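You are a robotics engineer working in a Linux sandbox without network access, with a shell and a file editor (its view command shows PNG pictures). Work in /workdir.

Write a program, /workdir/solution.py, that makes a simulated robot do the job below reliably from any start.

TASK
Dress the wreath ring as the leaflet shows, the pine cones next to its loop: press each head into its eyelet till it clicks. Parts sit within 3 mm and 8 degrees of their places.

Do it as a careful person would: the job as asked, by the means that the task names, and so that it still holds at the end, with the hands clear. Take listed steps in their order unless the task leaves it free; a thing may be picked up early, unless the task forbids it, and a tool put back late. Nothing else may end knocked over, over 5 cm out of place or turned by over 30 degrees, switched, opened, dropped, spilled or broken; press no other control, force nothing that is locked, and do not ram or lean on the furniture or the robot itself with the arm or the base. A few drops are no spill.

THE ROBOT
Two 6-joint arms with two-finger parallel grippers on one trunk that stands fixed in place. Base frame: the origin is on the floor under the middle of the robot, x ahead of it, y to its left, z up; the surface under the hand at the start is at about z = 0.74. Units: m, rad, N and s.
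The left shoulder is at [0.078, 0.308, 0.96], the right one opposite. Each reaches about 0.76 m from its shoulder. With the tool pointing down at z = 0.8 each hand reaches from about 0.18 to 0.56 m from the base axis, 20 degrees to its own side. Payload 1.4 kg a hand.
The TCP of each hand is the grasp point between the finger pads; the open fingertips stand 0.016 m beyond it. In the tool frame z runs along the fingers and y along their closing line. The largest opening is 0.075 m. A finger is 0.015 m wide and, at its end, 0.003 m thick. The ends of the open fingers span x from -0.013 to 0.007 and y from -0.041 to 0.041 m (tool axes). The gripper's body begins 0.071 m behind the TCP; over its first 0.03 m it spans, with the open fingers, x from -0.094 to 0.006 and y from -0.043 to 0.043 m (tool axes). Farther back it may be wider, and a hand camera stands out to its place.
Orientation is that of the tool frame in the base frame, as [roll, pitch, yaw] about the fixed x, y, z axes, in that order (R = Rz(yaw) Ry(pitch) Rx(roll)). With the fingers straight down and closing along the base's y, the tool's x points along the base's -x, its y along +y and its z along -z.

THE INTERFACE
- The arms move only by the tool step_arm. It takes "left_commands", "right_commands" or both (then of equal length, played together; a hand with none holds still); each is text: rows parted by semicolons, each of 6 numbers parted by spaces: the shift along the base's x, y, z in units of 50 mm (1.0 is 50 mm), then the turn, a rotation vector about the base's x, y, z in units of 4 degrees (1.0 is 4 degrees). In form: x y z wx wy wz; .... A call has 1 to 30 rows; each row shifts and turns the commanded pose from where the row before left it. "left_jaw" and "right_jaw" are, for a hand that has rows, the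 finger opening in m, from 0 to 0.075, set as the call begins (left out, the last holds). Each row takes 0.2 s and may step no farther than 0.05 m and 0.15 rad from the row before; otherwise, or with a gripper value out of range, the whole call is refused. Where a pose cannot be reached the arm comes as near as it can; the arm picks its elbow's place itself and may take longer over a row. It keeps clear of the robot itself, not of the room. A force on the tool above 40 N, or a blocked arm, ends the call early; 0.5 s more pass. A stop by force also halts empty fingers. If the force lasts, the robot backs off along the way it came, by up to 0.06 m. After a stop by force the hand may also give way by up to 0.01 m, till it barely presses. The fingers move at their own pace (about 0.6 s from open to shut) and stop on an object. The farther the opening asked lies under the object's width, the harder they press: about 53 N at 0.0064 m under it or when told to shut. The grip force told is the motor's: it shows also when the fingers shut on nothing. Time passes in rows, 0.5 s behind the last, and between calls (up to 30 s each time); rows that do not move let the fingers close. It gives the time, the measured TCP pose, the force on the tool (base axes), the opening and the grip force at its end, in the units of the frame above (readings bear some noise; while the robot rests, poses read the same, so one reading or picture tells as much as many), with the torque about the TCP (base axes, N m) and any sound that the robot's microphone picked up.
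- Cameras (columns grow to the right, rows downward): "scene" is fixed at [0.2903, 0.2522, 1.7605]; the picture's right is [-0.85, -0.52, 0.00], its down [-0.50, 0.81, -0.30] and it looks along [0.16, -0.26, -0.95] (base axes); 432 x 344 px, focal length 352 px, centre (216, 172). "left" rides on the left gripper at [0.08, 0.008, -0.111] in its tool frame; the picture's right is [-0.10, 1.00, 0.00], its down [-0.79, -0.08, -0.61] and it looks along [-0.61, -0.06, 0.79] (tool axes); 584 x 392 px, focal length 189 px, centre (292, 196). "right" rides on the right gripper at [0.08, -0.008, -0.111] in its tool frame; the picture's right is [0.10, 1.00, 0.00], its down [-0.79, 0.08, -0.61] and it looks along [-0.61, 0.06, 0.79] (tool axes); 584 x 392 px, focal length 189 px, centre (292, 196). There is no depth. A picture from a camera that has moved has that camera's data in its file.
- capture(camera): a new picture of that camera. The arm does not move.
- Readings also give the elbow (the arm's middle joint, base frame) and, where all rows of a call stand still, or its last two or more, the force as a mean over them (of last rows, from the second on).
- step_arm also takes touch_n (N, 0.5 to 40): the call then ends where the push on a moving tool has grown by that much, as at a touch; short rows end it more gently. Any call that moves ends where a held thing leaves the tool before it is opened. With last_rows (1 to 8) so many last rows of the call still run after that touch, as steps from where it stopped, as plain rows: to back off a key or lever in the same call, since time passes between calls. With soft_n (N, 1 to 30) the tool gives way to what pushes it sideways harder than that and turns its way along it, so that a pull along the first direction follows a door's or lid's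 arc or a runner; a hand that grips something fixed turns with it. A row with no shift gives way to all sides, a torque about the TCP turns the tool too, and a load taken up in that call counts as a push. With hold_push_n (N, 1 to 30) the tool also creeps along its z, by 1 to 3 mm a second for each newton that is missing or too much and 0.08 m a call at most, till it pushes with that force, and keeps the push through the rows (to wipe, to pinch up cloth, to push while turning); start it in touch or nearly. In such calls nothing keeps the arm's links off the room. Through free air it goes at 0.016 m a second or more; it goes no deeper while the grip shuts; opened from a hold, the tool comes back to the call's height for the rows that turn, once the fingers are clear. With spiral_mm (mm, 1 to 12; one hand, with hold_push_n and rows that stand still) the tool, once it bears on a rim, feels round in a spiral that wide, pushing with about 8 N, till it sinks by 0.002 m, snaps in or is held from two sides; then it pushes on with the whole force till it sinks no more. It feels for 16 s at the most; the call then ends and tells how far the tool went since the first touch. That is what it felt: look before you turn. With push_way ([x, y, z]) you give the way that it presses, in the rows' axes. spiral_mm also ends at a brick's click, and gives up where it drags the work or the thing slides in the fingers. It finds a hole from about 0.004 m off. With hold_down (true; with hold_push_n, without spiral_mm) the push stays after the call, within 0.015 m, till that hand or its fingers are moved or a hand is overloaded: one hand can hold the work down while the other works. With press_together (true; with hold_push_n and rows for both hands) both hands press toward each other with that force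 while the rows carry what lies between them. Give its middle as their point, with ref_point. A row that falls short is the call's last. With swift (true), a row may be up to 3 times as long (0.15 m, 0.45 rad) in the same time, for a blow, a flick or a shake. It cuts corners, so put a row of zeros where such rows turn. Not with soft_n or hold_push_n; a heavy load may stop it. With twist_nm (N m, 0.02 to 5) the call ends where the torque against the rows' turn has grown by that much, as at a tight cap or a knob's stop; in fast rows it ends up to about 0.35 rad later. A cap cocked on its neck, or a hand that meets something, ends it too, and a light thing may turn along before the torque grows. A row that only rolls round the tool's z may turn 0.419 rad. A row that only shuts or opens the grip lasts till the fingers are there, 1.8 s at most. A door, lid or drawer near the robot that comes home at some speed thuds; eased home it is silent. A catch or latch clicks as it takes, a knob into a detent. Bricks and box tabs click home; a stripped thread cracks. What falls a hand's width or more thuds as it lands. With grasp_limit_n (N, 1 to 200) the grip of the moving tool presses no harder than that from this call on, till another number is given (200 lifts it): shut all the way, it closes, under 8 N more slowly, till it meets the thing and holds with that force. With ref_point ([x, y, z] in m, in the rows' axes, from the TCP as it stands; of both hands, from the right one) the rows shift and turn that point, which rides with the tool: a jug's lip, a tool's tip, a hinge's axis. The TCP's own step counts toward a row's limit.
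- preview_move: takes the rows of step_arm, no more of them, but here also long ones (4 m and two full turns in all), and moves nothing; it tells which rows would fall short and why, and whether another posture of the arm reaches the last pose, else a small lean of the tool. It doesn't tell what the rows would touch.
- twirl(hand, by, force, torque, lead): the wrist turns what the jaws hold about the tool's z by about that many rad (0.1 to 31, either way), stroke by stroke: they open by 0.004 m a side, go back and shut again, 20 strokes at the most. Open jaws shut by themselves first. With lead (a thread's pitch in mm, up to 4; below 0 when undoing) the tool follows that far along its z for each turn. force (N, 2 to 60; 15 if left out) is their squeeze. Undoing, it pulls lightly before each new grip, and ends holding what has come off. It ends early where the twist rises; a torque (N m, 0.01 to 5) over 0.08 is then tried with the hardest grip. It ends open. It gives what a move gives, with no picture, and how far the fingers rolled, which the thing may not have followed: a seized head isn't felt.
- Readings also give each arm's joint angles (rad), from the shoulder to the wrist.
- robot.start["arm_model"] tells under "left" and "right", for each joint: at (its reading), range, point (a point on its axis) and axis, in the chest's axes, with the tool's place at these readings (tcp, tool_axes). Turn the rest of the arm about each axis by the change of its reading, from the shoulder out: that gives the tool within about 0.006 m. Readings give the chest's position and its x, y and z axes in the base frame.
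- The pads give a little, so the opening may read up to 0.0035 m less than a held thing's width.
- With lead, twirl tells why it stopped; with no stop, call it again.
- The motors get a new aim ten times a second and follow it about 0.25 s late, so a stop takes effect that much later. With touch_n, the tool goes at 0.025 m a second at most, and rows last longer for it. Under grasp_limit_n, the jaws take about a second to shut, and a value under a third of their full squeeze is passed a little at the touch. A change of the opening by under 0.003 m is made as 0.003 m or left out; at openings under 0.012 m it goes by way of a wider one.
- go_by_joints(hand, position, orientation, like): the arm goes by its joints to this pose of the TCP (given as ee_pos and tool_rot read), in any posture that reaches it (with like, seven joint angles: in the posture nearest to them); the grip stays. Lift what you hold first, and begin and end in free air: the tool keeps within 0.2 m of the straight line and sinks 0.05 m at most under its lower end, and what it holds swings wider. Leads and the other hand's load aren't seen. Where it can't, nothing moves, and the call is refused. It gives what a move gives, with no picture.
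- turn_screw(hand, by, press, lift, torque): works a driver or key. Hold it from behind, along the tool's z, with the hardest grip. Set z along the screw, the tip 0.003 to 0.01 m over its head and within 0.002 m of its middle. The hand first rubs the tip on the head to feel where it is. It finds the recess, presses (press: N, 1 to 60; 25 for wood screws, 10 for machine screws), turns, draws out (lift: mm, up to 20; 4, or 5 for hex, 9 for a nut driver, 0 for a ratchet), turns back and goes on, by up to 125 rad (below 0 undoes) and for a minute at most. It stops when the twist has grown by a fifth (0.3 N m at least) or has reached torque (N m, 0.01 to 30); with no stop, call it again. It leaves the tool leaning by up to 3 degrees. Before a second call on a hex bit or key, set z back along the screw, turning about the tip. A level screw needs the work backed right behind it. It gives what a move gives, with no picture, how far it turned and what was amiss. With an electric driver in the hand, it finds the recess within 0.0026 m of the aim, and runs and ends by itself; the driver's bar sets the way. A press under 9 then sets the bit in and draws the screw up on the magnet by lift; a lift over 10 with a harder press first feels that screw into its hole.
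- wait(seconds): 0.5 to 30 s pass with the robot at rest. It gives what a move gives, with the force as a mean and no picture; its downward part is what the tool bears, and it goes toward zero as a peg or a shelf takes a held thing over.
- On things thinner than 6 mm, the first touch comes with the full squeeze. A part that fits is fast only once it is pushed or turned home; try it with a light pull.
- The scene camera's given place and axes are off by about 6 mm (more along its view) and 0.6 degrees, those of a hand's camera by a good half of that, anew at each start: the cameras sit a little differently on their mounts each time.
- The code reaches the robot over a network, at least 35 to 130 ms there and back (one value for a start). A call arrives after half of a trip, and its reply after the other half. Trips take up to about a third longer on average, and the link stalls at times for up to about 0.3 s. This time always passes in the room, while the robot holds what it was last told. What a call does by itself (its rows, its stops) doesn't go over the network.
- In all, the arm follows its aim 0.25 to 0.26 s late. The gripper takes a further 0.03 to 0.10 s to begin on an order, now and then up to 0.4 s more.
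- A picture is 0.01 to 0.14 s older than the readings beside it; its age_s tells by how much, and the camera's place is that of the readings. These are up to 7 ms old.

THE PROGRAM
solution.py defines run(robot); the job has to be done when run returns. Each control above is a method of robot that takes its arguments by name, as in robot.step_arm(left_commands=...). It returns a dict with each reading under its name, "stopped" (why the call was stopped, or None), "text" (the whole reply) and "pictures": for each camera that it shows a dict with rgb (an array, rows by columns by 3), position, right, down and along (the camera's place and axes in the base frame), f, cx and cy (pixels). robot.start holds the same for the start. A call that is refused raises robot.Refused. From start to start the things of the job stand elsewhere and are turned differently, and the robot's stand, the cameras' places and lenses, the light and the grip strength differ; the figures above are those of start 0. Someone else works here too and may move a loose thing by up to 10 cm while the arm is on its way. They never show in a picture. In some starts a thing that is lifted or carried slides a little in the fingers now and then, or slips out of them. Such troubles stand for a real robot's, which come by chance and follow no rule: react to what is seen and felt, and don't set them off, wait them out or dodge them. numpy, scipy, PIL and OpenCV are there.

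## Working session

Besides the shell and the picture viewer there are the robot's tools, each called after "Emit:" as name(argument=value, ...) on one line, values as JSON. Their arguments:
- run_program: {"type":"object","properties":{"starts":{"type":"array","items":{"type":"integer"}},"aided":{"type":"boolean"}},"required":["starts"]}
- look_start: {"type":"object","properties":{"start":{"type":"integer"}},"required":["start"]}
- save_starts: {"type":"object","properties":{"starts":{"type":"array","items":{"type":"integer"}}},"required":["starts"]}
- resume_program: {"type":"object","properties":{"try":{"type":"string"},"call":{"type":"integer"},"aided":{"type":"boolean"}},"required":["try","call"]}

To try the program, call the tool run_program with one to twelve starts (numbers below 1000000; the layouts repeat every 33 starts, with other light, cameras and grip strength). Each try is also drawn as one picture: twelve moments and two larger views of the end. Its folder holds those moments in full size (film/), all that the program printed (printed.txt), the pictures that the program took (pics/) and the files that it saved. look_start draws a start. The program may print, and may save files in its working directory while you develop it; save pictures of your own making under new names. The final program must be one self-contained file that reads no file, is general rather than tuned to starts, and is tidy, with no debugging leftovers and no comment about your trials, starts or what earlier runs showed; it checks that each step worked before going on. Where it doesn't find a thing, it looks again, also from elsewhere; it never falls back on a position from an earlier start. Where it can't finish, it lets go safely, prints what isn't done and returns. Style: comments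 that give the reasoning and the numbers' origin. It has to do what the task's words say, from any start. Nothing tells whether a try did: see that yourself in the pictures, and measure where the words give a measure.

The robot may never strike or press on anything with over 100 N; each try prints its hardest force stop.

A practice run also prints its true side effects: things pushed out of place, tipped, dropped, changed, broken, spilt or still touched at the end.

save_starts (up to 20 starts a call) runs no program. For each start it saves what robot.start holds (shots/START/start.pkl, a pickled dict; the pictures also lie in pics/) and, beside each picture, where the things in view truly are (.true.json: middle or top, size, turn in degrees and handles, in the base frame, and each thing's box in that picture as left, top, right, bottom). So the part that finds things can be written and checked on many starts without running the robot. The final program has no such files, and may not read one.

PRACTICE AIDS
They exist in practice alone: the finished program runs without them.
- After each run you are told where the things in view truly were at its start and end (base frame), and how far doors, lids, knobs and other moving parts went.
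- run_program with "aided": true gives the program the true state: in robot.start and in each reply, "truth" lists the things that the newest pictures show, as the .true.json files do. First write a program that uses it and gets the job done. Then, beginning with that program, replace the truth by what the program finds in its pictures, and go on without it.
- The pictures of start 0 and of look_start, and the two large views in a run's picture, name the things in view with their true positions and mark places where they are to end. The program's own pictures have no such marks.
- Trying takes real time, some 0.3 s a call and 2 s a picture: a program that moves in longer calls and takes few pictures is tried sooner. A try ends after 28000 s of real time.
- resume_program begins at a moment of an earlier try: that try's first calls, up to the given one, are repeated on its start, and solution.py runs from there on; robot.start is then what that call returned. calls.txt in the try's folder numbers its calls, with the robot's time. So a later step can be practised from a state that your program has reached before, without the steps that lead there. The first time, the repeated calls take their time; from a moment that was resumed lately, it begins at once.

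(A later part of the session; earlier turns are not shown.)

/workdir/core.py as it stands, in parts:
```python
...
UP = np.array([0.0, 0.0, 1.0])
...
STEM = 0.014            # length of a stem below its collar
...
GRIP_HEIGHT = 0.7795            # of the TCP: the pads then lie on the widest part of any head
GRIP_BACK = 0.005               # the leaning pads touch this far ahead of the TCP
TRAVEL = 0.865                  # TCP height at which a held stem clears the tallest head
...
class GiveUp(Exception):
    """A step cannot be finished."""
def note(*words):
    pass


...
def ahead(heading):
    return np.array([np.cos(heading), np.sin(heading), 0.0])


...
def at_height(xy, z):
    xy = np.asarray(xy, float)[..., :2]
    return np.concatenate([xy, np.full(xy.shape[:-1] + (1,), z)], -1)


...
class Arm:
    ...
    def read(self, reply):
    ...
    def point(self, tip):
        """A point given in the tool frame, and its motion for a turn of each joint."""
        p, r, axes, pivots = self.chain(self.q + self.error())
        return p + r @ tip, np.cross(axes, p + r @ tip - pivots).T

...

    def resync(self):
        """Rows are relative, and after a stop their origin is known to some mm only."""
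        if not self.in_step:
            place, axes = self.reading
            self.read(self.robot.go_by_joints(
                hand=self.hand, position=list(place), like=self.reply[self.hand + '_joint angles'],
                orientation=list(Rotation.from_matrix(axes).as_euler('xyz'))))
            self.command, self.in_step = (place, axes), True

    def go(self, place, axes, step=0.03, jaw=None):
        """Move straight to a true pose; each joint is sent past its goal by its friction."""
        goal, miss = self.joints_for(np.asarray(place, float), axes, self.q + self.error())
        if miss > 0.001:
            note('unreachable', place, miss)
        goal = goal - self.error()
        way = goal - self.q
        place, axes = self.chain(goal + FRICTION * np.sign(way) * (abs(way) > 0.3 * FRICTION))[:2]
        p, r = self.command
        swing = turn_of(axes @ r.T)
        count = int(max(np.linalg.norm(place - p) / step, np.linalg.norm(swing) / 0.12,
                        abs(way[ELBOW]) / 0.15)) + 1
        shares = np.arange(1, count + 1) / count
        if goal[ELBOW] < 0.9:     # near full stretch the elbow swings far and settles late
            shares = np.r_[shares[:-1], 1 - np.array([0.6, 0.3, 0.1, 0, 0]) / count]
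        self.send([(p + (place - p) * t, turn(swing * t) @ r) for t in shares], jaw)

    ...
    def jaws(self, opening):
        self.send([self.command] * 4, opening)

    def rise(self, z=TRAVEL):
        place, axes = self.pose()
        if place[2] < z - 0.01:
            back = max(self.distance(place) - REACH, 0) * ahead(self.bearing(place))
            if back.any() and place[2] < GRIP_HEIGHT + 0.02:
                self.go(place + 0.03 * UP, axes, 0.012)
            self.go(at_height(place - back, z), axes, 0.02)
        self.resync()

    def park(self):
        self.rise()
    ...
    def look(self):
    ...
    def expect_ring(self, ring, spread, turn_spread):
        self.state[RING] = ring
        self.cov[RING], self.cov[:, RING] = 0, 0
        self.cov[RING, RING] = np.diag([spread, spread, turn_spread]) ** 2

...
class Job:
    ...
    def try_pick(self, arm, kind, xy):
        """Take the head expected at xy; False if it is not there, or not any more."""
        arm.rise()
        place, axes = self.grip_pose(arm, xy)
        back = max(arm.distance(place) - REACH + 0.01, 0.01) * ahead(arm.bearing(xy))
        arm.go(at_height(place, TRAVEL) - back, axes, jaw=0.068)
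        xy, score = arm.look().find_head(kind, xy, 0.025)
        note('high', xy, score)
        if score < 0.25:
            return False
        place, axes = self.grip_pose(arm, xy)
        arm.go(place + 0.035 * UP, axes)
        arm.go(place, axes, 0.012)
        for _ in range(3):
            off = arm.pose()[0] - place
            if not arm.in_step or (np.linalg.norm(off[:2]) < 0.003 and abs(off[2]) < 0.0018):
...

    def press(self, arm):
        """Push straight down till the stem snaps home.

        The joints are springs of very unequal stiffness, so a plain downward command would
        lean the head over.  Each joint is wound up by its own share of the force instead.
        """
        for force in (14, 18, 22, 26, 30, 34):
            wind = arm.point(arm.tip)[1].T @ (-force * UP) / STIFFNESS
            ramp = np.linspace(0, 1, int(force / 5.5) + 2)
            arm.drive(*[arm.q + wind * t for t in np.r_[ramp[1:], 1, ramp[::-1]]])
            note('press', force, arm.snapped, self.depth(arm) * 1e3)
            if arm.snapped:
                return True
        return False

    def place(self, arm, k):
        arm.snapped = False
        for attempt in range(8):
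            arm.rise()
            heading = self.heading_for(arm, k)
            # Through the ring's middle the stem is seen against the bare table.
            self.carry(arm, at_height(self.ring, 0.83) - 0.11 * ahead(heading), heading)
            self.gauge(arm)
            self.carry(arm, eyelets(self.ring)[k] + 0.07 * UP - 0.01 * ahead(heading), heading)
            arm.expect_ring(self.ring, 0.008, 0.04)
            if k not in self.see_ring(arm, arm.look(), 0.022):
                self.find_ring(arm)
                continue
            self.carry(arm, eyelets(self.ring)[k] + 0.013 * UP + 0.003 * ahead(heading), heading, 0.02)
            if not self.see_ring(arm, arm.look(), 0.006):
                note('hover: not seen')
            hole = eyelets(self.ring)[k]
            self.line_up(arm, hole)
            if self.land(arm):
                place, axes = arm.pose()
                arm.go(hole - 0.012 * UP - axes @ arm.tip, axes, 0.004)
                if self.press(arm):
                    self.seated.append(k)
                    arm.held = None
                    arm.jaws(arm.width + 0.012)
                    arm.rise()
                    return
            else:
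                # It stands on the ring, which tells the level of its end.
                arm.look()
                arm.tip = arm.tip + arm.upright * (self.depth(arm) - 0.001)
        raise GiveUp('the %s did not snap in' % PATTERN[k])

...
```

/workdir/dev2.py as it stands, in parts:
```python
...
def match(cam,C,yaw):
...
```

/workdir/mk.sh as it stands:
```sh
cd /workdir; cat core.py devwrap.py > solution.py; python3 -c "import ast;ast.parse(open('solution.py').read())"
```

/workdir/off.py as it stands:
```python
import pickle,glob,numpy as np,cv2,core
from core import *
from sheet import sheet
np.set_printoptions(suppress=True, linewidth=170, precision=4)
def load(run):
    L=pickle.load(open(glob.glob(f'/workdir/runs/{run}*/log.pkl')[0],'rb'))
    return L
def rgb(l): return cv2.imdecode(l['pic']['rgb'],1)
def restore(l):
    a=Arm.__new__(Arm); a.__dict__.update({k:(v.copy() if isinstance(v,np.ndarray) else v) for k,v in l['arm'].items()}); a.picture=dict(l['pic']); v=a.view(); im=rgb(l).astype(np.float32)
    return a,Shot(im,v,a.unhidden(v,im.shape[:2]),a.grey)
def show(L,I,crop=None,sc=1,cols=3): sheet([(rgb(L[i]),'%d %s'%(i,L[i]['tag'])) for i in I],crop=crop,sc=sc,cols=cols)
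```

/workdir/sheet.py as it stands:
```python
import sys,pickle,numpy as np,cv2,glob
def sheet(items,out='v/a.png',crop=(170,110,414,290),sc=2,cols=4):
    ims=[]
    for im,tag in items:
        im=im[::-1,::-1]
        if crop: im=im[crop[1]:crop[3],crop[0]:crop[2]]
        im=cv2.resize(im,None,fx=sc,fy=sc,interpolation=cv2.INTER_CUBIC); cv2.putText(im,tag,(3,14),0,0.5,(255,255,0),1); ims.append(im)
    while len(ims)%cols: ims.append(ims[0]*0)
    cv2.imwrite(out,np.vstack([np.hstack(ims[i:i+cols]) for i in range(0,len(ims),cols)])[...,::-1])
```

Emit:
resume_program(try="016_start2", call=311, aided=true)

```text
start 2: the program ran to its end; ended at 435 s after 86 calls; force stops 0; side effects: wr rose is still touched; picture: runs/017_start2/film.png
truly, at the start (base frame, m): wreath ring middle [0.567, 0.012, 0.753], turned -87.0 degrees; cream rose middle [0.601, 0.249, 0.766], turned 42.0 degrees; teal succulent middle [0.501, 0.293, 0.765], turned -69.0 degrees; red berry cluster middle [0.4, -0.277, 0.766], turned 173.0 degrees; cream rose middle [0.395, -0.201, 0.766], turned 136.0 degrees; teal succulent middle [0.478, -0.272, 0.765], turned -113.0 degrees; pine cone middle [0.528, 0.221, 0.77], turned -32.0 degrees; pine cone middle [0.551, -0.191, 0.77], turned -76.0 degrees; teal succulent middle [0.674, 0.276, 0.765], turned 116.0 degrees; cream rose middle [0.473, -0.196, 0.766], turned -150.0 degrees; red berry cluster middle [0.647, 0.347, 0.766], turned 79.0 degrees; teal succulent middle [0.574, 0.32, 0.765], turned 5.0 degrees; small leaf ring middle [0.488, 0.487, 0.751], turned -44.0 degrees; drilled board middle [0.476, -0.234, 0.749], turned -86.0 degrees; medium petal ring middle [0.49, 0.624, 0.754], turned 25.0 degrees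; drilled board middle [0.587, 0.284, 0.749], turned -69.0 degrees
truly, at the end (base frame, m): wreath ring middle [0.517, -0.001, 0.753], turned -88.0 degrees; cream rose middle [0.6, 0.247, 0.766], turned 42.0 degrees; teal succulent middle [0.566, 0.079, 0.765], turned -95.0 degrees; red berry cluster middle [0.399, -0.277, 0.766], turned 172.0 degrees; cream rose middle [0.4, -0.004, 0.767], turned -167.0 degrees; teal succulent middle [0.571, -0.075, 0.765], turned -91.0 degrees; pine cone middle [0.599, 0.031, 0.77], turned -53.0 degrees; pine cone middle [0.601, -0.026, 0.77], turned -60.0 degrees; teal succulent middle [0.418, -0.059, 0.765], turned 71.0 degrees; cream rose middle [0.519, -0.102, 0.797], turned -140.0 degrees; red berry cluster middle [0.646, 0.345, 0.766], turned 79.0 degrees; teal succulent middle [0.414, 0.052, 0.765], turned -33.0 degrees; drilled board middle [0.475, -0.234, 0.749], turned -87.0 degrees; small leaf ring middle [0.488, 0.487, 0.751], turned -44.0 degrees; wreath leaflet middle [0.845, -0.011, 0.873], turned -90.0 degrees; drilled board middle [0.587, 0.282, 0.749], turned -69.0 degrees
time: 368.1
left_ee_pos: [0.3376, 0.3216, 0.9764]
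left_tool_rot: [3.121, 0.438, -3.025]
left_wrist_force: [-1.0, 0.0, 0.0]
left_mean force: [0.49, 0.01, -0.12]
left_wrist_torque: [-0.03, -0.02, 0.03]
left_width: 0.0597
left_finger_force: 0.2
left_joint angles: [-0.058, -0.211, 0.0, 2.044, 0.873, 1.616, 0.052]
left_elbow: [0.025, 0.2981, 1.2181]
right_ee_pos: [0.5174, -0.1026, 0.8098]
right_tool_rot: [3.137, 0.667, -2.656]
right_wrist_force: [0.2, 0.5, 1.0]
right_mean force: [0.03, -0.18, 0.72]
right_wrist_torque: [-0.03, 0.03, 0.04]
right_width: 0.0456
right_finger_force: 59.8
right_joint angles: [0.393, 0.644, 0.0, 1.782, 0.052, 1.508, -0.073]
right_elbow: [0.225, -0.2321, 1.171]
chest position: [-0.0002, -0.0, 0.96]
chest axes: [[1.0, 0.0, 0.0], [0.0, 1.0, 0.0], [0.0, 0.0, 1.0]]
time: 368.9
left_ee_pos: [0.3376, 0.3216, 0.9764]
left_tool_rot: [3.121, 0.438, -3.025]
left_wrist_force: [0.3, 0.4, 0.7]
left_wrist_torque: [0.02, 0.02, 0.01]
left_width: 0.0597
left_finger_force: 0.0
left_joint angles: [-0.058, -0.211, 0.0, 2.044, 0.873, 1.616, 0.052]
left_elbow: [0.025, 0.2981, 1.2181]
right_ee_pos: [0.5174, -0.1026, 0.8108]
right_tool_rot: [3.135, 0.668, -2.656]
right_wrist_fo
gbj [0. 0. 1.] [ 0. -2.  0. -2.  2. -2.  0.]
  hold [-0.1  0.1 -0.2] [0. 0. 0. 0. 0. 0. 0.]
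  hold [0. 0. 0.] [0. 0. 0. 0. 0. 0. 0.]
  hold [0. 0. 0.] [0. 0. 0. 0. 0. 0. 0.]
back [2.9 0.6 4.4]
  hold [0.3 0.  0.5] [ 0. -2.  0.  0. -2. -1. -2.]
  hold [ 0.1 -0.1 -0.1] [0. 2. 0. 0. 0. 1. 0.]
  hold [0. 0. 0.] [0. 0. 0. 0. 0. 0. 0.]
back [-0.4 -2.4  5.9]
  hold [-0.3 -1.   0.2] [-1. -1.  0.  3. -1. -2. -2.]
  hold [-1.1 -0.4 -1.1] [0. 0. 0. 4. 0. 0. 0.]
  hold [-1.3 -0.5 -1.3] [0. 0. 0. 3. 0. 0. 0.]
back [1.5 2.8 6.6]
  hold [-0.3  0.3  0.5] [ 2. -2.  0. -2.  2. -2.  0.]
  hold [0.  0.1 0.4] [0. 0. 0. 0. 0. 2. 0.]
  hold [ 0.1 -0.3 -0.1] [0. 0. 0. 0. 0. 0. 0.]
```

```bash
cd /workdir; cat > solution.py <<'E'
import numpy as np
from scipy.spatial.transform import Rotation as R
np.set_printoptions(suppress=True,precision=1,linewidth=150)
def run(robot):
    r=robot.wait(seconds=0.5)
    def pose(r): return np.array(r['right_ee_pos']),R.from_euler('xyz',r['right_tool_rot'])
    p0=np.array([0.45,-0.15,0.9]); e0=[3.14,0.6,-2.7]; o0=R.from_euler('xyz',e0)
    def sync(): return robot.go_by_joints(hand='right',position=list(p0),orientation=e0,like=r['right_joint angles'])
    def rows(*rs): return robot.step_arm(right_commands=';'.join(' '.join('%.5f'%v for v in x) for x in rs))
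    def centre():
        # decaying shake leaves the joints near the command
        rs=[]
        for a in (1,.7,.5,.35,.25,.15,.1):
            d=np.array([.2,.2,.2,.5,.5,.5])*a
            rs+=[d,-d,-d,d]
        p,o=pose(rows(*rs)); return np.r_[(p-p0)*1e3,(o*o0.inv()).as_rotvec()*1e3]
    for i in range(2):
        sync(); print('sync',centre())
    for v in (0.004,0.014):
        sync(); rows(*[[0,v,0,0,0,0]]*30); rows([0,-30*v,0,0,0,0]); print('quant',v,centre())
    sync()
    for rep in range(3):
        for i in range(3): rows(*([[.9,0,0,0,0,0],[0,.9,0,0,0,0],[0,0,.9,0,0,0],[-.9,0,0,0,0,0],[0,-.9,0,0,0,0],[0,0,-.9,0,0,0]]*5))
        print('90 long rows',centre())
    sync()
    for rep in range(3):
        for i in range(10): rows([0,.9,0,0,0,0]); rows([0,-.9,0,0,0,0])
        print('20 calls',centre())
    sync()
    for rep in range(3):
        for i in range(3): rows(*([[0,0,0,2,0,0],[0,0,0,0,2,0],[0,0,0,0,-2,0],[0,0,0,-2,0,0]]*7))
        print('84 turns',centre())
    sync()
    for rep in range(2):
        for i in range(3): rows(*([[0,0,0,0,0,0]]*30))
        print('90 zeros',centre())
E
```

```text
(no output)
```

Emit:
run_program(starts=[2], aided=true)

```text
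start 2: the program ran to its end; ended at 316 s after 112 calls; force stops 0; side effects: none; picture: runs/018_start2/film.png
truly, at the start (base frame, m): wreath ring middle [0.567, 0.012, 0.753], turned -87.0 degrees; cream rose middle [0.601, 0.249, 0.766], turned 42.0 degrees; teal succulent middle [0.501, 0.293, 0.765], turned -69.0 degrees; red berry cluster middle [0.4, -0.277, 0.766], turned 173.0 degrees; cream rose middle [0.395, -0.201, 0.766], turned 136.0 degrees; teal succulent middle [0.478, -0.272, 0.765], turned -113.0 degrees; pine cone middle [0.528, 0.221, 0.77], turned -32.0 degrees; pine cone middle [0.551, -0.191, 0.77], turned -76.0 degrees; teal succulent middle [0.674, 0.276, 0.765], turned 116.0 degrees; cream rose middle [0.473, -0.196, 0.766], turned -150.0 degrees; red berry cluster middle [0.647, 0.347, 0.766], turned 79.0 degrees; teal succulent middle [0.574, 0.32, 0.765], turned 5.0 degrees; small leaf ring middle [0.488, 0.487, 0.751], turned -44.0 degrees; drilled board middle [0.476, -0.234, 0.749], turned -86.0 degrees; medium petal ring middle [0.49, 0.624, 0.754], turned 25.0 degrees; drilled board middle [0.587, 0.284, 0.749], turned -69.0 degrees
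truly, at the end (base frame, m): wreath ring middle [0.567, 0.012, 0.753], turned -87.0 degrees; cream rose middle [0.601, 0.249, 0.766], turned 42.0 degrees; teal succulent middle [0.501, 0.293, 0.765], turned -69.0 degrees; red berry cluster middle [0.4, -0.277, 0.766], turned 173.0 degrees; cream rose middle [0.395, -0.201, 0.766], turned 136.0 degrees; teal succulent middle [0.478, -0.272, 0.765], turned -113.0 degrees; pine cone middle [0.528, 0.221, 0.77], turned -32.0 degrees; pine cone middle [0.551, -0.191, 0.77], turned -76.0 degrees; teal succulent middle [0.674, 0.276, 0.765], turned 116.0 degrees; cream rose middle [0.473, -0.196, 0.766], turned -150.0 degrees; red berry cluster middle [0.647, 0.347, 0.766], turned 79.0 degrees; teal succulent middle [0.574, 0.32, 0.765], turned 5.0 degrees; drilled board middle [0.476, -0.234, 0.749], turned -86.0 degrees; small leaf ring middle [0.488, 0.487, 0.751], turned -44.0 degrees; medium petal ring middle [0.49, 0.624, 0.754], turned 25.0 degrees; square post middle [0.514, -0.482, 0.751], turned -90.0 degrees
sync [-0.5  0.  -1.4  0.2  3.4 -0.9]
sync [-1.7 -0.5 -2.  -2.1  4.5 -2. ]
quant 0.004 [-0.7 -0.8 -2.1 -3.5  5.  -0.7]
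quant 0.014 [-0.5 -0.6 -1.1 -2.1  4.5  2. ]
90 long rows [-0.9  0.  -2.9 -4.5  3.4  0.2]
90 long rows [ 1.1 -0.3  0.6  0.2 -6.5 -1.8]
90 long rows [-1.2  0.3 -1.4 -1.3  2.7  3. ]
20 calls [-1.9 -0.3 -1.8 -4.2  6.9 -0.6]
20 calls [-1.1  0.6 -1.2 -2.6  5.4  2. ]
20 calls [-0.3 -0.8 -2.  -2.   2.4  1.4]
84 turns [ 0.   0.7  0.4 -0.6 -2.5  0.9]
84 turns [-0.2  0.3  0.6  1.1  1.6 -0.9]
84 turns [-1.9 -0.6 -1.8 -4.3  9.  -2. ]
90 zeros [-0.9 -0.3 -2.  -2.9  1.9  0.8]
90 zeros [-0.9 -0.1 -3.1 -5.8  6.1  0.2]
```

```bash
cd /workdir; cat > t.py <<'E'
from off import *
L=load('016')
for i,l in enumerate(L[:66]):
    a=l['arm']
    if not a['held']: continue
    arm,shot=restore(l); tip=arm.point(arm.tip)[0]
    t=min([t for t in l['truth'] if 'ring' not in t['name'] and 'board' not in t['name']],key=lambda t:np.linalg.norm(np.array(t['centre'])-tip-[0.009,0,0.02]))
    print(i,l['tag'],a['hand'],t['name'],t['tilt'],(np.array(t['centre'])-tip)*1e3,t['size'],round(a['width'],4))
E
python3 t.py
```

```text
17 gauge right pine cone 3 [12.5325  2.9176 25.5617] [0.042, 0.042, 0.052] 0.0405
18 gauge right pine cone 3 [ 9.7454  0.4621 25.6833] [0.042, 0.042, 0.052] 0.0405
19 place right pine cone 3 [11.1544  3.0752 26.6442] [0.042, 0.042, 0.052] 0.0405
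20 place right pine cone 3 [10.5309  2.5472 25.4776] [0.042, 0.042, 0.052] 0.0405
23 gauge left pine cone 2 [ 9.9326  4.0678 25.5371] [0.042, 0.042, 0.052] 0.0399
24 gauge left pine cone 2 [10.9331  3.4043 25.0669] [0.042, 0.042, 0.052] 0.0399
25 place left pine cone 2 [12.3807  5.2931 25.5421] [0.042, 0.042, 0.052] 0.0399
26 place left pine cone 2 [11.6298  4.0854 24.6397] [0.042, 0.042, 0.052] 0.0399
29 gauge left teal succulent 2 [ 9.4353  2.8829 21.6648] [0.05, 0.05, 0.041] 0.0468
30 gauge left teal succulent 2 [ 8.0743  3.1569 20.7042] [0.05, 0.05, 0.041] 0.0468
31 place left teal succulent 2 [ 9.7499  5.624  21.5626] [0.05, 0.05, 0.041] 0.0468
32 place left teal succulent 2 [ 9.7037  4.5218 20.4226] [0.05, 0.05, 0.041] 0.0468
35 gauge left teal succulent 1 [ 9.7199  2.8654 21.1053] [0.05, 0.05, 0.041] 0.0477
36 gauge left teal succulent 0 [ 8.7748  4.1228 20.6857] [0.05, 0.05, 0.041] 0.0477
37 place left teal succulent 0 [10.2674  4.7262 21.5086] [0.05, 0.05, 0.041] 0.0477
38 place left teal succulent 1 [11.5068  4.5613 21.6995] [0.05, 0.05, 0.041] 0.0477
41 gauge left teal succulent 1 [ 8.4574  1.0175 19.7025] [0.05, 0.05, 0.041] 0.0477
42 gauge left teal succulent 1 [ 9.4743  4.2527 19.2814] [0.05, 0.05, 0.041] 0.0477
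43 place left teal succulent 1 [10.8568  2.6408 19.1081] [0.05, 0.05, 0.041] 0.0477
44 place left teal succulent 1 [12.0109  2.3459 19.3069] [0.05, 0.05, 0.041] 0.0477
45 place left teal succulent 2 [13.796   2.7082 20.4924] [0.05, 0.05, 0.041] 0.0477
46 gauge left teal succulent 1 [11.3973  3.4651 21.2972] [0.05, 0.05, 0.041] 0.0477
47 place left teal succulent 1 [10.0007  4.6431 21.3677] [0.05, 0.05, 0.041] 0.0477
48 place left teal succulent 1 [11.5893  4.5846 21.288 ] [0.05, 0.05, 0.041] 0.0477
51 gauge right teal succulent 1 [14.3338  4.7302 19.5129] [0.05, 0.05, 0.041] 0.0477
52 gauge right teal succulent 1 [12.0656  2.6987 20.6562] [0.05, 0.05, 0.041] 0.0477
53 place right teal succulent 1 [13.4228  4.0062 20.2695] [0.05, 0.05, 0.041] 0.0477
54 place right teal succulent 1 [12.8667  3.9888 19.0996] [0.05, 0.05, 0.041] 0.0477
57 gauge right cream rose 0 [13.1373  3.0477 21.9125] [0.049, 0.049, 0.045] 0.0471
58 gauge right cream rose 0 [12.5714  1.4049 22.395 ] [0.049, 0.049, 0.045] 0.0471
59 place right cream rose 1 [12.4703  2.2194 21.0237] [0.049, 0.049, 0.045] 0.0471
60 place right cream rose 1 [12.8375  1.7697 22.499 ] [0.049, 0.049, 0.045] 0.0471
63 gauge right cream rose 6 [10.0002  1.7142 24.0955] [0.049, 0.049, 0.045] 0.0456
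64 gauge right cream rose 6 [ 8.0119 -0.8241 24.2343] [0.049, 0.049, 0.045] 0.0456
65 place right cream rose 6 [ 9.7911 -1.5615 25.3639] [0.049, 0.049, 0.045] 0.0456
```

```bash
cd /workdir; python3 - <<'E'
s=open('core.py').read()
s=s.replace('''    def resync(self):
        """Rows are relative, and after a stop their origin is known to some mm only."""
        if not self.in_step:
            place, axes = self.reading
            self.read(self.robot.go_by_joints(
                hand=self.hand, position=list(place), like=self.reply[self.hand + '_joint angles'],
                orientation=list(Rotation.from_matrix(axes).as_euler('xyz'))))
            self.command, self.in_step = (place, axes), True
''','''    def resync(self):
        """Rows are relative, and their origin creeps by some mm; an absolute move resets it."""
        place, axes = self.reading
        try:
            self.read(self.robot.go_by_joints(
                hand=self.hand, position=list(place), like=self.reply[self.hand + '_joint angles'],
                orientation=list(Rotation.from_matrix(axes).as_euler('xyz'))))
        except self.robot.Refused as e:
            note('refused', e)
            return
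        self.command, self.in_step = (place, axes), True
''')
s=s.replace('''            self.go(at_height(place - back, z), axes, 0.02)
        self.resync()
''','''            self.go(at_height(place - back, z), axes, 0.02)
        if not self.in_step:
            self.resync()
''')
s=s.replace('''            note('unreachable', place, miss)
''','''            note('unreachable', place, miss)
            raise GiveUp('out of reach')
''')
s=s.replace('''        arm.go(at_height(place, TRAVEL) - back, axes, jaw=0.068)
''','''        arm.go(at_height(place, TRAVEL) - back, axes, jaw=0.068)
        arm.resync()
''')
s=s.replace('''            arm.expect_ring(self.ring, 0.008, 0.04)
''','''            arm.resync()
            arm.expect_ring(self.ring, 0.008, 0.04)
''')
s=s.replace('''        for force in (14, 18, 22, 26, 30, 34):
''','''        for force in forces:
''').replace('def press(self, arm):','def press(self, arm, forces):')
s=s.replace('''                if self.press(arm):
                    self.seated.append(k)
                    arm.held = None
                    arm.jaws(arm.width + 0.012)
                    arm.rise()
                    return
''','''                for forces in ((20, 25), (22, 26, 30), (26, 30, 34)):
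                    snapped = self.press(arm, forces)
                    arm.held = None
                    arm.jaws(arm.width + 0.012)
                    if snapped:
                        self.seated.append(k)
                        arm.rise()
                        return
                    # A leaning stem wedges; let go, it drops in straight and can be taken anew.
                    note('REGRIP')
                    arm.look()
                    place, axes = at_height(hole, GRIP_HEIGHT) - GRIP_BACK * ahead(heading), arm.pose()[1]
                    arm.go(place, axes, 0.005)
                    arm.jaws(0.0)
                    place, axes = arm.pose()
                    arm.tip = axes.T @ (hole - STEM * UP - place)
                raise GiveUp('no snap')
''')
open('core.py','w').write(s)
E
sh mk.sh
```

```text
(no output)
```

Emit:
run_program(starts=[2,3,4], aided=true)

```text
start 2: the program ran to its end; ended at 438 s after 370 calls; force stops 0; side effects: none; picture: runs/019_start2/film.png
truly, at the start (base frame, m): wreath ring middle [0.567, 0.012, 0.753], turned -87.0 degrees; cream rose middle [0.601, 0.249, 0.766], turned 42.0 degrees; teal succulent middle [0.501, 0.293, 0.765], turned -69.0 degrees; red berry cluster middle [0.4, -0.277, 0.766], turned 173.0 degrees; cream rose middle [0.395, -0.201, 0.766], turned 136.0 degrees; teal succulent middle [0.478, -0.272, 0.765], turned -113.0 degrees; pine cone middle [0.528, 0.221, 0.77], turned -32.0 degrees; pine cone middle [0.551, -0.191, 0.77], turned -76.0 degrees; teal succulent middle [0.674, 0.276, 0.765], turned 116.0 degrees; cream rose middle [0.473, -0.196, 0.766], turned -150.0 degrees; red berry cluster middle [0.647, 0.347, 0.766], turned 79.0 degrees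; teal succulent middle [0.574, 0.32, 0.765], turned 5.0 degrees; small leaf ring middle [0.488, 0.487, 0.751], turned -44.0 degrees; drilled board middle [0.476, -0.234, 0.749], turned -86.0 degrees; medium petal ring middle [0.49, 0.624, 0.754], turned 25.0 degrees; drilled board middle [0.587, 0.284, 0.749], turned -69.0 degrees
truly, at the end (base frame, m): wreath ring middle [0.495, -0.004, 0.753], turned -86.0 degrees; cream rose middle [0.488, 0.098, 0.767], turned 21.0 degrees; teal succulent middle [0.542, 0.077, 0.765], turned -95.0 degrees; red berry cluster middle [0.444, -0.099, 0.766], turned 165.0 degrees; cream rose middle [0.378, -0.01, 0.767], turned -164.0 degrees; teal succulent middle [0.552, -0.077, 0.765], turned -92.0 degrees; pine cone middle [0.576, 0.031, 0.77], turned -51.0 degrees; pine cone middle [0.58, -0.026, 0.77], turned -61.0 degrees; teal succulent middle [0.398, -0.064, 0.765], turned -175.0 degrees; cream rose middle [0.501, -0.104, 0.767], turned -140.0 degrees; red berry cluster middle [0.432, 0.086, 0.766], turned 87.0 degrees; teal succulent middle [0.391, 0.046, 0.765], turned -34.0 degrees; drilled board middle [0.475, -0.234, 0.749], turned -87.0 degrees; small leaf ring middle [0.488, 0.487, 0.751], turned -44.0 degrees; square post middle [0.514, -0.482, 0.751], turned -90.0 degrees; drilled board middle [0.585, 0.281, 0.749], turned -69.0 degrees
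All eleven heads have snapped in.

start 3: the program ran to its end; ended at 486 s after 428 calls; force stops 0; side effects: none; picture: runs/019_start3/film.png
truly, at the start (base frame, m): wreath ring middle [0.544, 0.011, 0.753], turned -86.0 degrees; cream rose middle [0.564, 0.221, 0.766], turned 17.0 degrees; teal succulent middle [0.491, 0.302, 0.765], turned -94.0 degrees; red berry cluster middle [0.465, -0.278, 0.766], turned 134.0 degrees; cream rose middle [0.508, -0.216, 0.766], turned 97.0 degrees; teal succulent middle [0.529, -0.323, 0.765], turned -152.0 degrees; pine cone middle [0.486, 0.226, 0.77], turned -57.0 degrees; pine cone middle [0.636, -0.305, 0.77], turned -115.0 degrees; teal succulent middle [0.642, 0.216, 0.765], turned 91.0 degrees; cream rose middle [0.572, -0.26, 0.766], turned 171.0 degrees; red berry cluster middle [0.647, 0.291, 0.766], turned 54.0 degrees; teal succulent middle [0.569, 0.296, 0.765], turned -20.0 degrees; small leaf ring middle [0.488, 0.487, 0.751], turned -44.0 degrees; drilled board middle [0.551, -0.292, 0.749], turned -125.0 degrees; medium petal ring middle [0.49, 0.624, 0.754], turned 25.0 degrees; square post middle [0.514, -0.482, 0.751], turned -90.0 degrees
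truly, at the end (base frame, m): wreath ring middle [0.505, -0.008, 0.753], turned -87.0 degrees; cream rose middle [0.499, 0.094, 0.767], turned 1.0 degrees; teal succulent middle [0.553, 0.073, 0.765], turned -121.0 degrees; red berry cluster middle [0.454, -0.103, 0.766], turned 126.0 degrees; cream rose middle [0.389, -0.014, 0.767], turned 164.0 degrees; teal succulent middle [0.562, -0.081, 0.765], turned -125.0 degrees; pine cone middle [0.587, 0.027, 0.77], turned -79.0 degrees; pine cone middle [0.59, -0.031, 0.77], turned -87.0 degrees; teal succulent middle [0.408, -0.068, 0.765], turned 52.0 degrees; cream rose middle [0.511, -0.108, 0.767], turned -170.0 degrees; red berry cluster middle [0.443, 0.082, 0.766], turned 66.0 degrees; teal succulent middle [0.402, 0.042, 0.765], turned -57.0 degrees; small leaf ring middle [0.488, 0.487, 0.751], turned -44.0 degrees; drilled board middle [0.551, -0.292, 0.749], turned -125.0 degrees; drilled board middle [0.565, 0.259, 0.749], turned -94.0 degrees; square post middle [0.514, -0.482, 0.751], turned -90.0 degrees
All eleven heads have snapped in.

start 4: the program ran to its end; ended at 479 s after 422 calls; force stops 0; side effects: none; picture: runs/019_start4/film.png
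truly, at the start (base frame, m): wreath ring middle [0.585, 0.009, 0.753], turned -90.0 degrees; cream rose middle [0.577, 0.246, 0.766], turned 40.0 degrees; teal succulent middle [0.479, 0.293, 0.765], turned -71.0 degrees; red berry cluster middle [0.456, -0.257, 0.766], turned 162.0 degrees; cream rose middle [0.465, -0.182, 0.766], turned 125.0 degrees; teal succulent middle [0.534, -0.266, 0.765], turned -124.0 degrees; pine cone middle [0.503, 0.221, 0.77], turned -34.0 degrees; pine cone middle [0.62, -0.2, 0.77], turned -87.0 degrees; teal succulent middle [0.651, 0.271, 0.765], turned 114.0 degrees; cream rose middle [0.542, -0.191, 0.766], turned -161.0 degrees; red berry cluster middle [0.627, 0.343, 0.766], turned 77.0 degrees; teal succulent middle [0.553, 0.318, 0.765], turned 3.0 degrees; small leaf ring middle [0.488, 0.487, 0.751], turned -44.0 degrees; square post middle [0.514, -0.482, 0.751], turned -90.0 degrees; square post middle [0.514, -0.54, 0.751], turned -90.0 degrees; medium petal ring middle [0.49, 0.624, 0.754], turned 25.0 degrees
truly, at the end (base frame, m): wreath ring middle [0.513, 0.006, 0.753], turned -92.0 degrees; cream rose middle [0.517, 0.108, 0.767], turned 22.0 degrees; teal succulent middle [0.568, 0.082, 0.765], turned -95.0 degrees; red berry cluster middle [0.452, -0.083, 0.766], turned 150.0 degrees; cream rose middle [0.396, 0.012, 0.767], turned -180.0 degrees; teal succulent middle [0.562, -0.072, 0.765], turned -104.0 degrees; pine cone middle [0.597, 0.033, 0.77], turned -59.0 degrees; pine cone middle [0.595, -0.025, 0.77], turned -72.0 degrees; teal succulent middle [0.41, -0.044, 0.765], turned 71.0 degrees; cream rose middle [0.508, -0.094, 0.767], turned -148.0 degrees; red berry cluster middle [0.459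, 0.102, 0.766], turned 78.0 degrees; teal succulent middle [0.414, 0.066, 0.765], turned -34.0 degrees; drilled board middle [0.537, -0.228, 0.749], turned -96.0 degrees; square post middle [0.514, -0.482, 0.751], turned -90.0 degrees; small leaf ring middle [0.488, 0.487, 0.751], turned -44.0 degrees; drilled board middle [0.564, 0.282, 0.749], turned -72.0 degrees
All eleven heads have snapped in.
```

View /workdir/runs/019_start2/film.png

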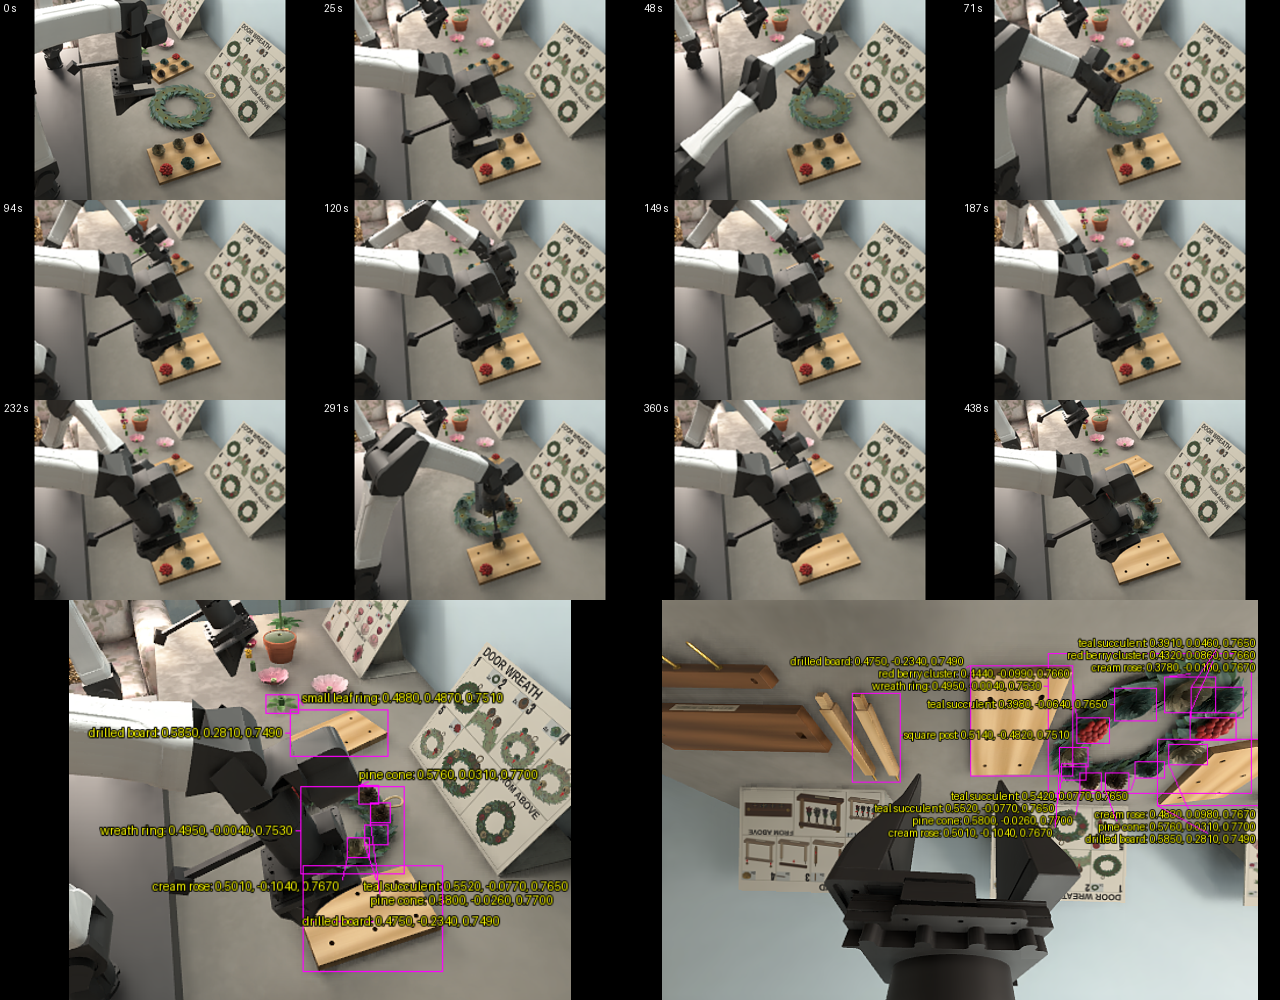

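```bash
cd /workdir; for s in 2 3 4; do echo == $s; grep -E "TASK|stop|unreach|tow|hook|aim|land|press|REGR|refus|no match|too few|not seen" runs/019_start$s/notes.txt | cut -d' ' -f3- | sed 's/^#[0-9]* //' | awk '/TASK/{printf "\n"} {printf "%s | ",$0}' | sed 's/  */ /g;s/False/-/g;s/True/OK/g;s/press //g' | cut -c1-230; done
```

```text
== 2
tow [0.5416 0.0092 0.0462] [ 0.4816 -0.0008] | hook [-0.0034 0.0006 -0.0023] [-2.1, -1.3, 0.5] | towed [ 0.4153 -0.0122 0.7494] [3.5, 2.2, -0.2] | 
TASK right 10 cone | aim 2 [0.3429 0.3681] 8.7 | land 5.0 | 20 OK 11.2 | 
TASK left 0 cone | aim 0 [ 0.3522 -0.1898] 11.7 | land 2.5 | land 2.9 | aim 1 [-0.2932 0.0293] 8.7 | land 4.1 | land 9.8 | 20 OK 13.2 | 
TASK left 1 succulent | aim 5 [ 1. -0.2] 10.5 | land 6.1 | 20 - 10.9 | 25 OK 12.4 | 
TASK left 4 succulent | aim 5 [0.6625 0.3222] 13.0 | land 7.1 | 20 OK 12.2 | 
TASK left 6 succulent | aim 5 [ 0.3338 -0.0386] 11.4 | land 5.3 | 20 - 10.3 | 25 OK 12.2 | 
TASK right 9 succulent | aim 4 [-0.2176 -0.31 ] 13.9 | land 5.3 | 20 OK 13.5 | 
TASK right 5 rose | aim 1 [0.3459 0.3685] 13.8 | land 2.6 | land 11.2 | 20 - 11.9 | 25 OK 13.3 | 
TASK right 8 rose | aim 5 [ 1.1 -0. ] 11.6 | land 5.7 | 20 OK 12.7 | 
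TASK left 2 rose | aim 1 [-0.1928 0.1349] 11.8 | land 6.5 | 20 OK 13.2 | 
TASK left 3 berries | aim 5 [ 0.5 -1. ] 13.6 | land 4.1 | land 10.7 | 20 OK 13.3 | 
TASK right 7 berries | aim 2 [ 0.5183 -0.0474] 10.6 | land 3.9 | land 10.0 | 20 - 12.7 | 25 OK 14.4 | 
== 3
tow [0.5255 0.009 0.0662] [ 0.4855 -0.011 ] | hook [-0.0007 0.0008 -0.0017] [2.2, 2.0, 0.1] | towed [ 0.4395 -0.0333 0.7565] [4.4, 2.1, 0.6] | 
TASK right 10 cone | aim 3 [ 0.5977 -0.0416] 12.0 | land 1.1 | land 3.9 | ring: too few [9, 10] [np.int64(0), np.int64(1), np.int64(2), np.int64(9), np.int64(10)] | aim 4 [-0.2227 0.0249] 6.3 | land -1.6 | land -1.1 | aim 3 [-0.15
TASK left 0 cone | aim 1 [0.5028 0.1237] 14.3 | land 2.9 | land 9.0 | 20 OK 14.0 | 
TASK left 1 succulent | aim 1 [0.3632 0.0493] 14.0 | land 2.6 | land 10.2 | 20 - 11.5 | 25 OK 13.2 | 
TASK left 4 succulent | aim 5 [ 0.632 -0.7535] 10.5 | land 5.0 | 20 - 11.4 | 25 OK 12.9 | 
TASK left 6 succulent | aim 3 [-0.2863 0.1695] 9.9 | land 6.4 | 20 - 10.3 | 25 - 11.5 | REGRIP | 22 OK 13.8 | 
TASK right 9 succulent | aim 5 [-0.5131 0.5374] 13.3 | land -1.0 | land -0.9 | aim 3 [0.3207 0.467 ] 11.6 | land 5.4 | 20 - 11.3 | 25 OK 12.3 | 
TASK right 5 rose | aim 5 [0.7388 0.369 ] 12.4 | land 2.7 | land 11.3 | 20 OK 13.1 | 
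TASK right 8 rose | aim 2 [0.1611 0.2977] 11.3 | land 2.5 | land 10.6 | 20 - 11.9 | 25 OK 13.3 | 
TASK left 2 rose | aim 5 [ 1. -0.1] 13.1 | land 5.4 | 20 - 12.1 | 25 OK 13.6 | 
TASK left 3 berries | aim 5 [ 0.8478 -0.5986] 12.2 | land 0.8084 | land 1.3 | aim 5 [ 0.8683 -0.0806] 11.0 | land 5.6 | 20 OK 13.5 | 
TASK right 7 berries | aim 5 [ 0.5136 -0.0096] 12.8 | land 4.9 | 20 OK 13.6 | 
== 4
tow [0.5569 0.0101 0.0078] [0.4819 0.0051] | hook [-0.0015 -0.0036 -0.0029] [-1.1, -1.4, 1.6] | towed [0.4278 0.0061 0.7608] [3.4, 1.5, -0.4] | 
TASK right 10 cone | aim 2 [0.1124 0.1769] 11.8 | land -1.2 | land -1.2 | aim 5 [0.6751 0.0347] 12.4 | land 2.3 | land 3.8 | aim 5 [-0.553 0.3363] 15.2 | land -2.0 | land -1.2 | aim 5 [0.3954 0.4002] 9.8 | land 5.9 | 20 OK 13.2 | 
TASK left 0 cone | ring: too few [0, 1] [np.int64(0), np.int64(1), np.int64(8), np.int64(9)] | hover: not seen | aim 5 [-0.2552 0.0835] 17.9 | land 2.4 | land 7.9 | 20 OK 12.5 | 
TASK left 1 succulent | aim 1 [-0.3558 -0.1254] 15.7 | land 2.7 | land 9.5 | 20 OK 13.5 | 
TASK left 4 succulent | aim 5 [-0.2644 -0.6398] 10.8 | land 5.7 | 20 - 11.5 | 25 OK 12.2 | 
TASK left 6 succulent | aim 1 [0.2294 0.037 ] 10.5 | land 7.5 | 20 - 10.1 | 25 OK 11.2 | 
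TASK right 9 succulent | aim 5 [1. 0.] 12.3 | land 2.4 | land 9.1 | 20 OK 12.6 | 
TASK right 5 rose | aim 5 [-0.0904 0.4321] 11.4 | land 4.0 | land 10.8 | 20 OK 11.8 | 
TASK right 8 rose | aim 1 [0.137 0.2026] 12.3 | land 4.3 | land 9.2 | 20 OK 12.9 | 
TASK left 2 rose | aim 1 [0.0749 0.3071] 14.5 | land 4.8 | 20 OK 12.6 | 
TASK left 3 berries | aim 2 [ 0.0636 -0.3917] 12.6 | land 3.7 | land 9.9 | 20 OK 12.3 | 
TASK right 7 berries | aim 5 [-0.0213 0.552 ] 11.2 | land -1.3 | land -0.8508 | aim 4 [ 0.5923 -0.0884] 13.6 | land 2.1 | land 9.5 | 20 - 10.7 | 25 OK 13.0 | 
```

```bash
cd /workdir; cp core.py core_v1.py; cat > sum.py <<'E'
import sys,glob,re,pickle,numpy as np
pat=sys.argv[1]
for d in sorted(glob.glob(f'runs/{pat}*'),key=lambda s:(s[:8],int(s.split('start')[1]))):
    try: lines=open(d+'/notes.txt').read().split('\n')
    except Exception: continue
    out=[];cur='';n=0;lands=0
    for l in lines:
        m=re.match(r'\s*[\d.]+ (#-?\d+) (.*)',l)
        if not m:
            if l.strip(): out.append(l[:100])
            continue
        i,t=m.groups(); t=re.sub(r'np.int64\((\d+)\)',r'\1',re.sub(' +',' ',t))
        if t.startswith('TASK'): cur=t.split()[1][0]+t.split()[2]; n=0
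        if t.startswith('aim'):
            n+=1; lands+=1
            if n>1: out.append(f'{cur}{i} retry')
        if re.match('stop|unreach|REGR|refus|ring:|hover|DROP|Trace|SL|FALL|!',t) or (t.startswith('HEARD') and 'snap' not in t): out.append(f'{cur}{i} {t[:70]}')
        if t.startswith('find_ring') and cur: out.append(f'{cur}{i} find_ring')
        if t.startswith('stem'):
            v=[float(x) for x in re.findall(r'-?\d+\.?\d*(?:e-?\d+)?',t)]
            if v[2]<0.45 or np.hypot(v[3],v[4])>4.5: out.append(f'{cur}{i} {t[:70]}')
        if t.startswith('head ') and cur and (not out or 'resurvey' not in out[-1]): out.append(f'{cur}{i} resurvey')
    print('==',d[5:],lines[-2][:5],'lands',lands,open(d+'/printed.txt').read().strip()[-90:].replace('\n',' / '))
    print('   ',' | '.join(out)[:int(sys.argv[2]) if len(sys.argv)>2 else 700])
E
python3 sum.py 019
```

```text
== 019_start2 432.1 lands 12 All eleven heads have snapped in.
    l0#30 retry | l6#45 resurvey
== 019_start3 479.6 lands 15 All eleven heads have snapped in.
    r10#17 stem cone [293.8 152.5] 0.72 [ 5.5 -0.4 -0. ] 0.0403 | r10#22 stem cone [293.9 151.6] 0.69 [-5.6 0.6 0. ] 0.0403 | r10#23 ring: too few [9, 10] [0, 1, 2, 9, 10] | r10#24 find_ring | r10#27 retry | r10#31 retry | l6#55 REGRIP | r9#66 retry | l3#94 retry
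== 019_start4 472.2 lands 15 All eleven heads have snapped in.
    r10#24 retry | r10#26 stem cone [296.1 145.2] 0.74 [-5.1 0.9 0. ] 0.0403 | r10#28 retry | r10#32 retry | l0#35 resurvey | l0#41 ring: too few [0, 1] [0, 1, 8, 9] | l0#41 hover: not seen | r9#62 stem succulent [296.8 145.5] 0.74 [ 4.8 2.3 -0. ] 0.0467 | r7#99 retry
```

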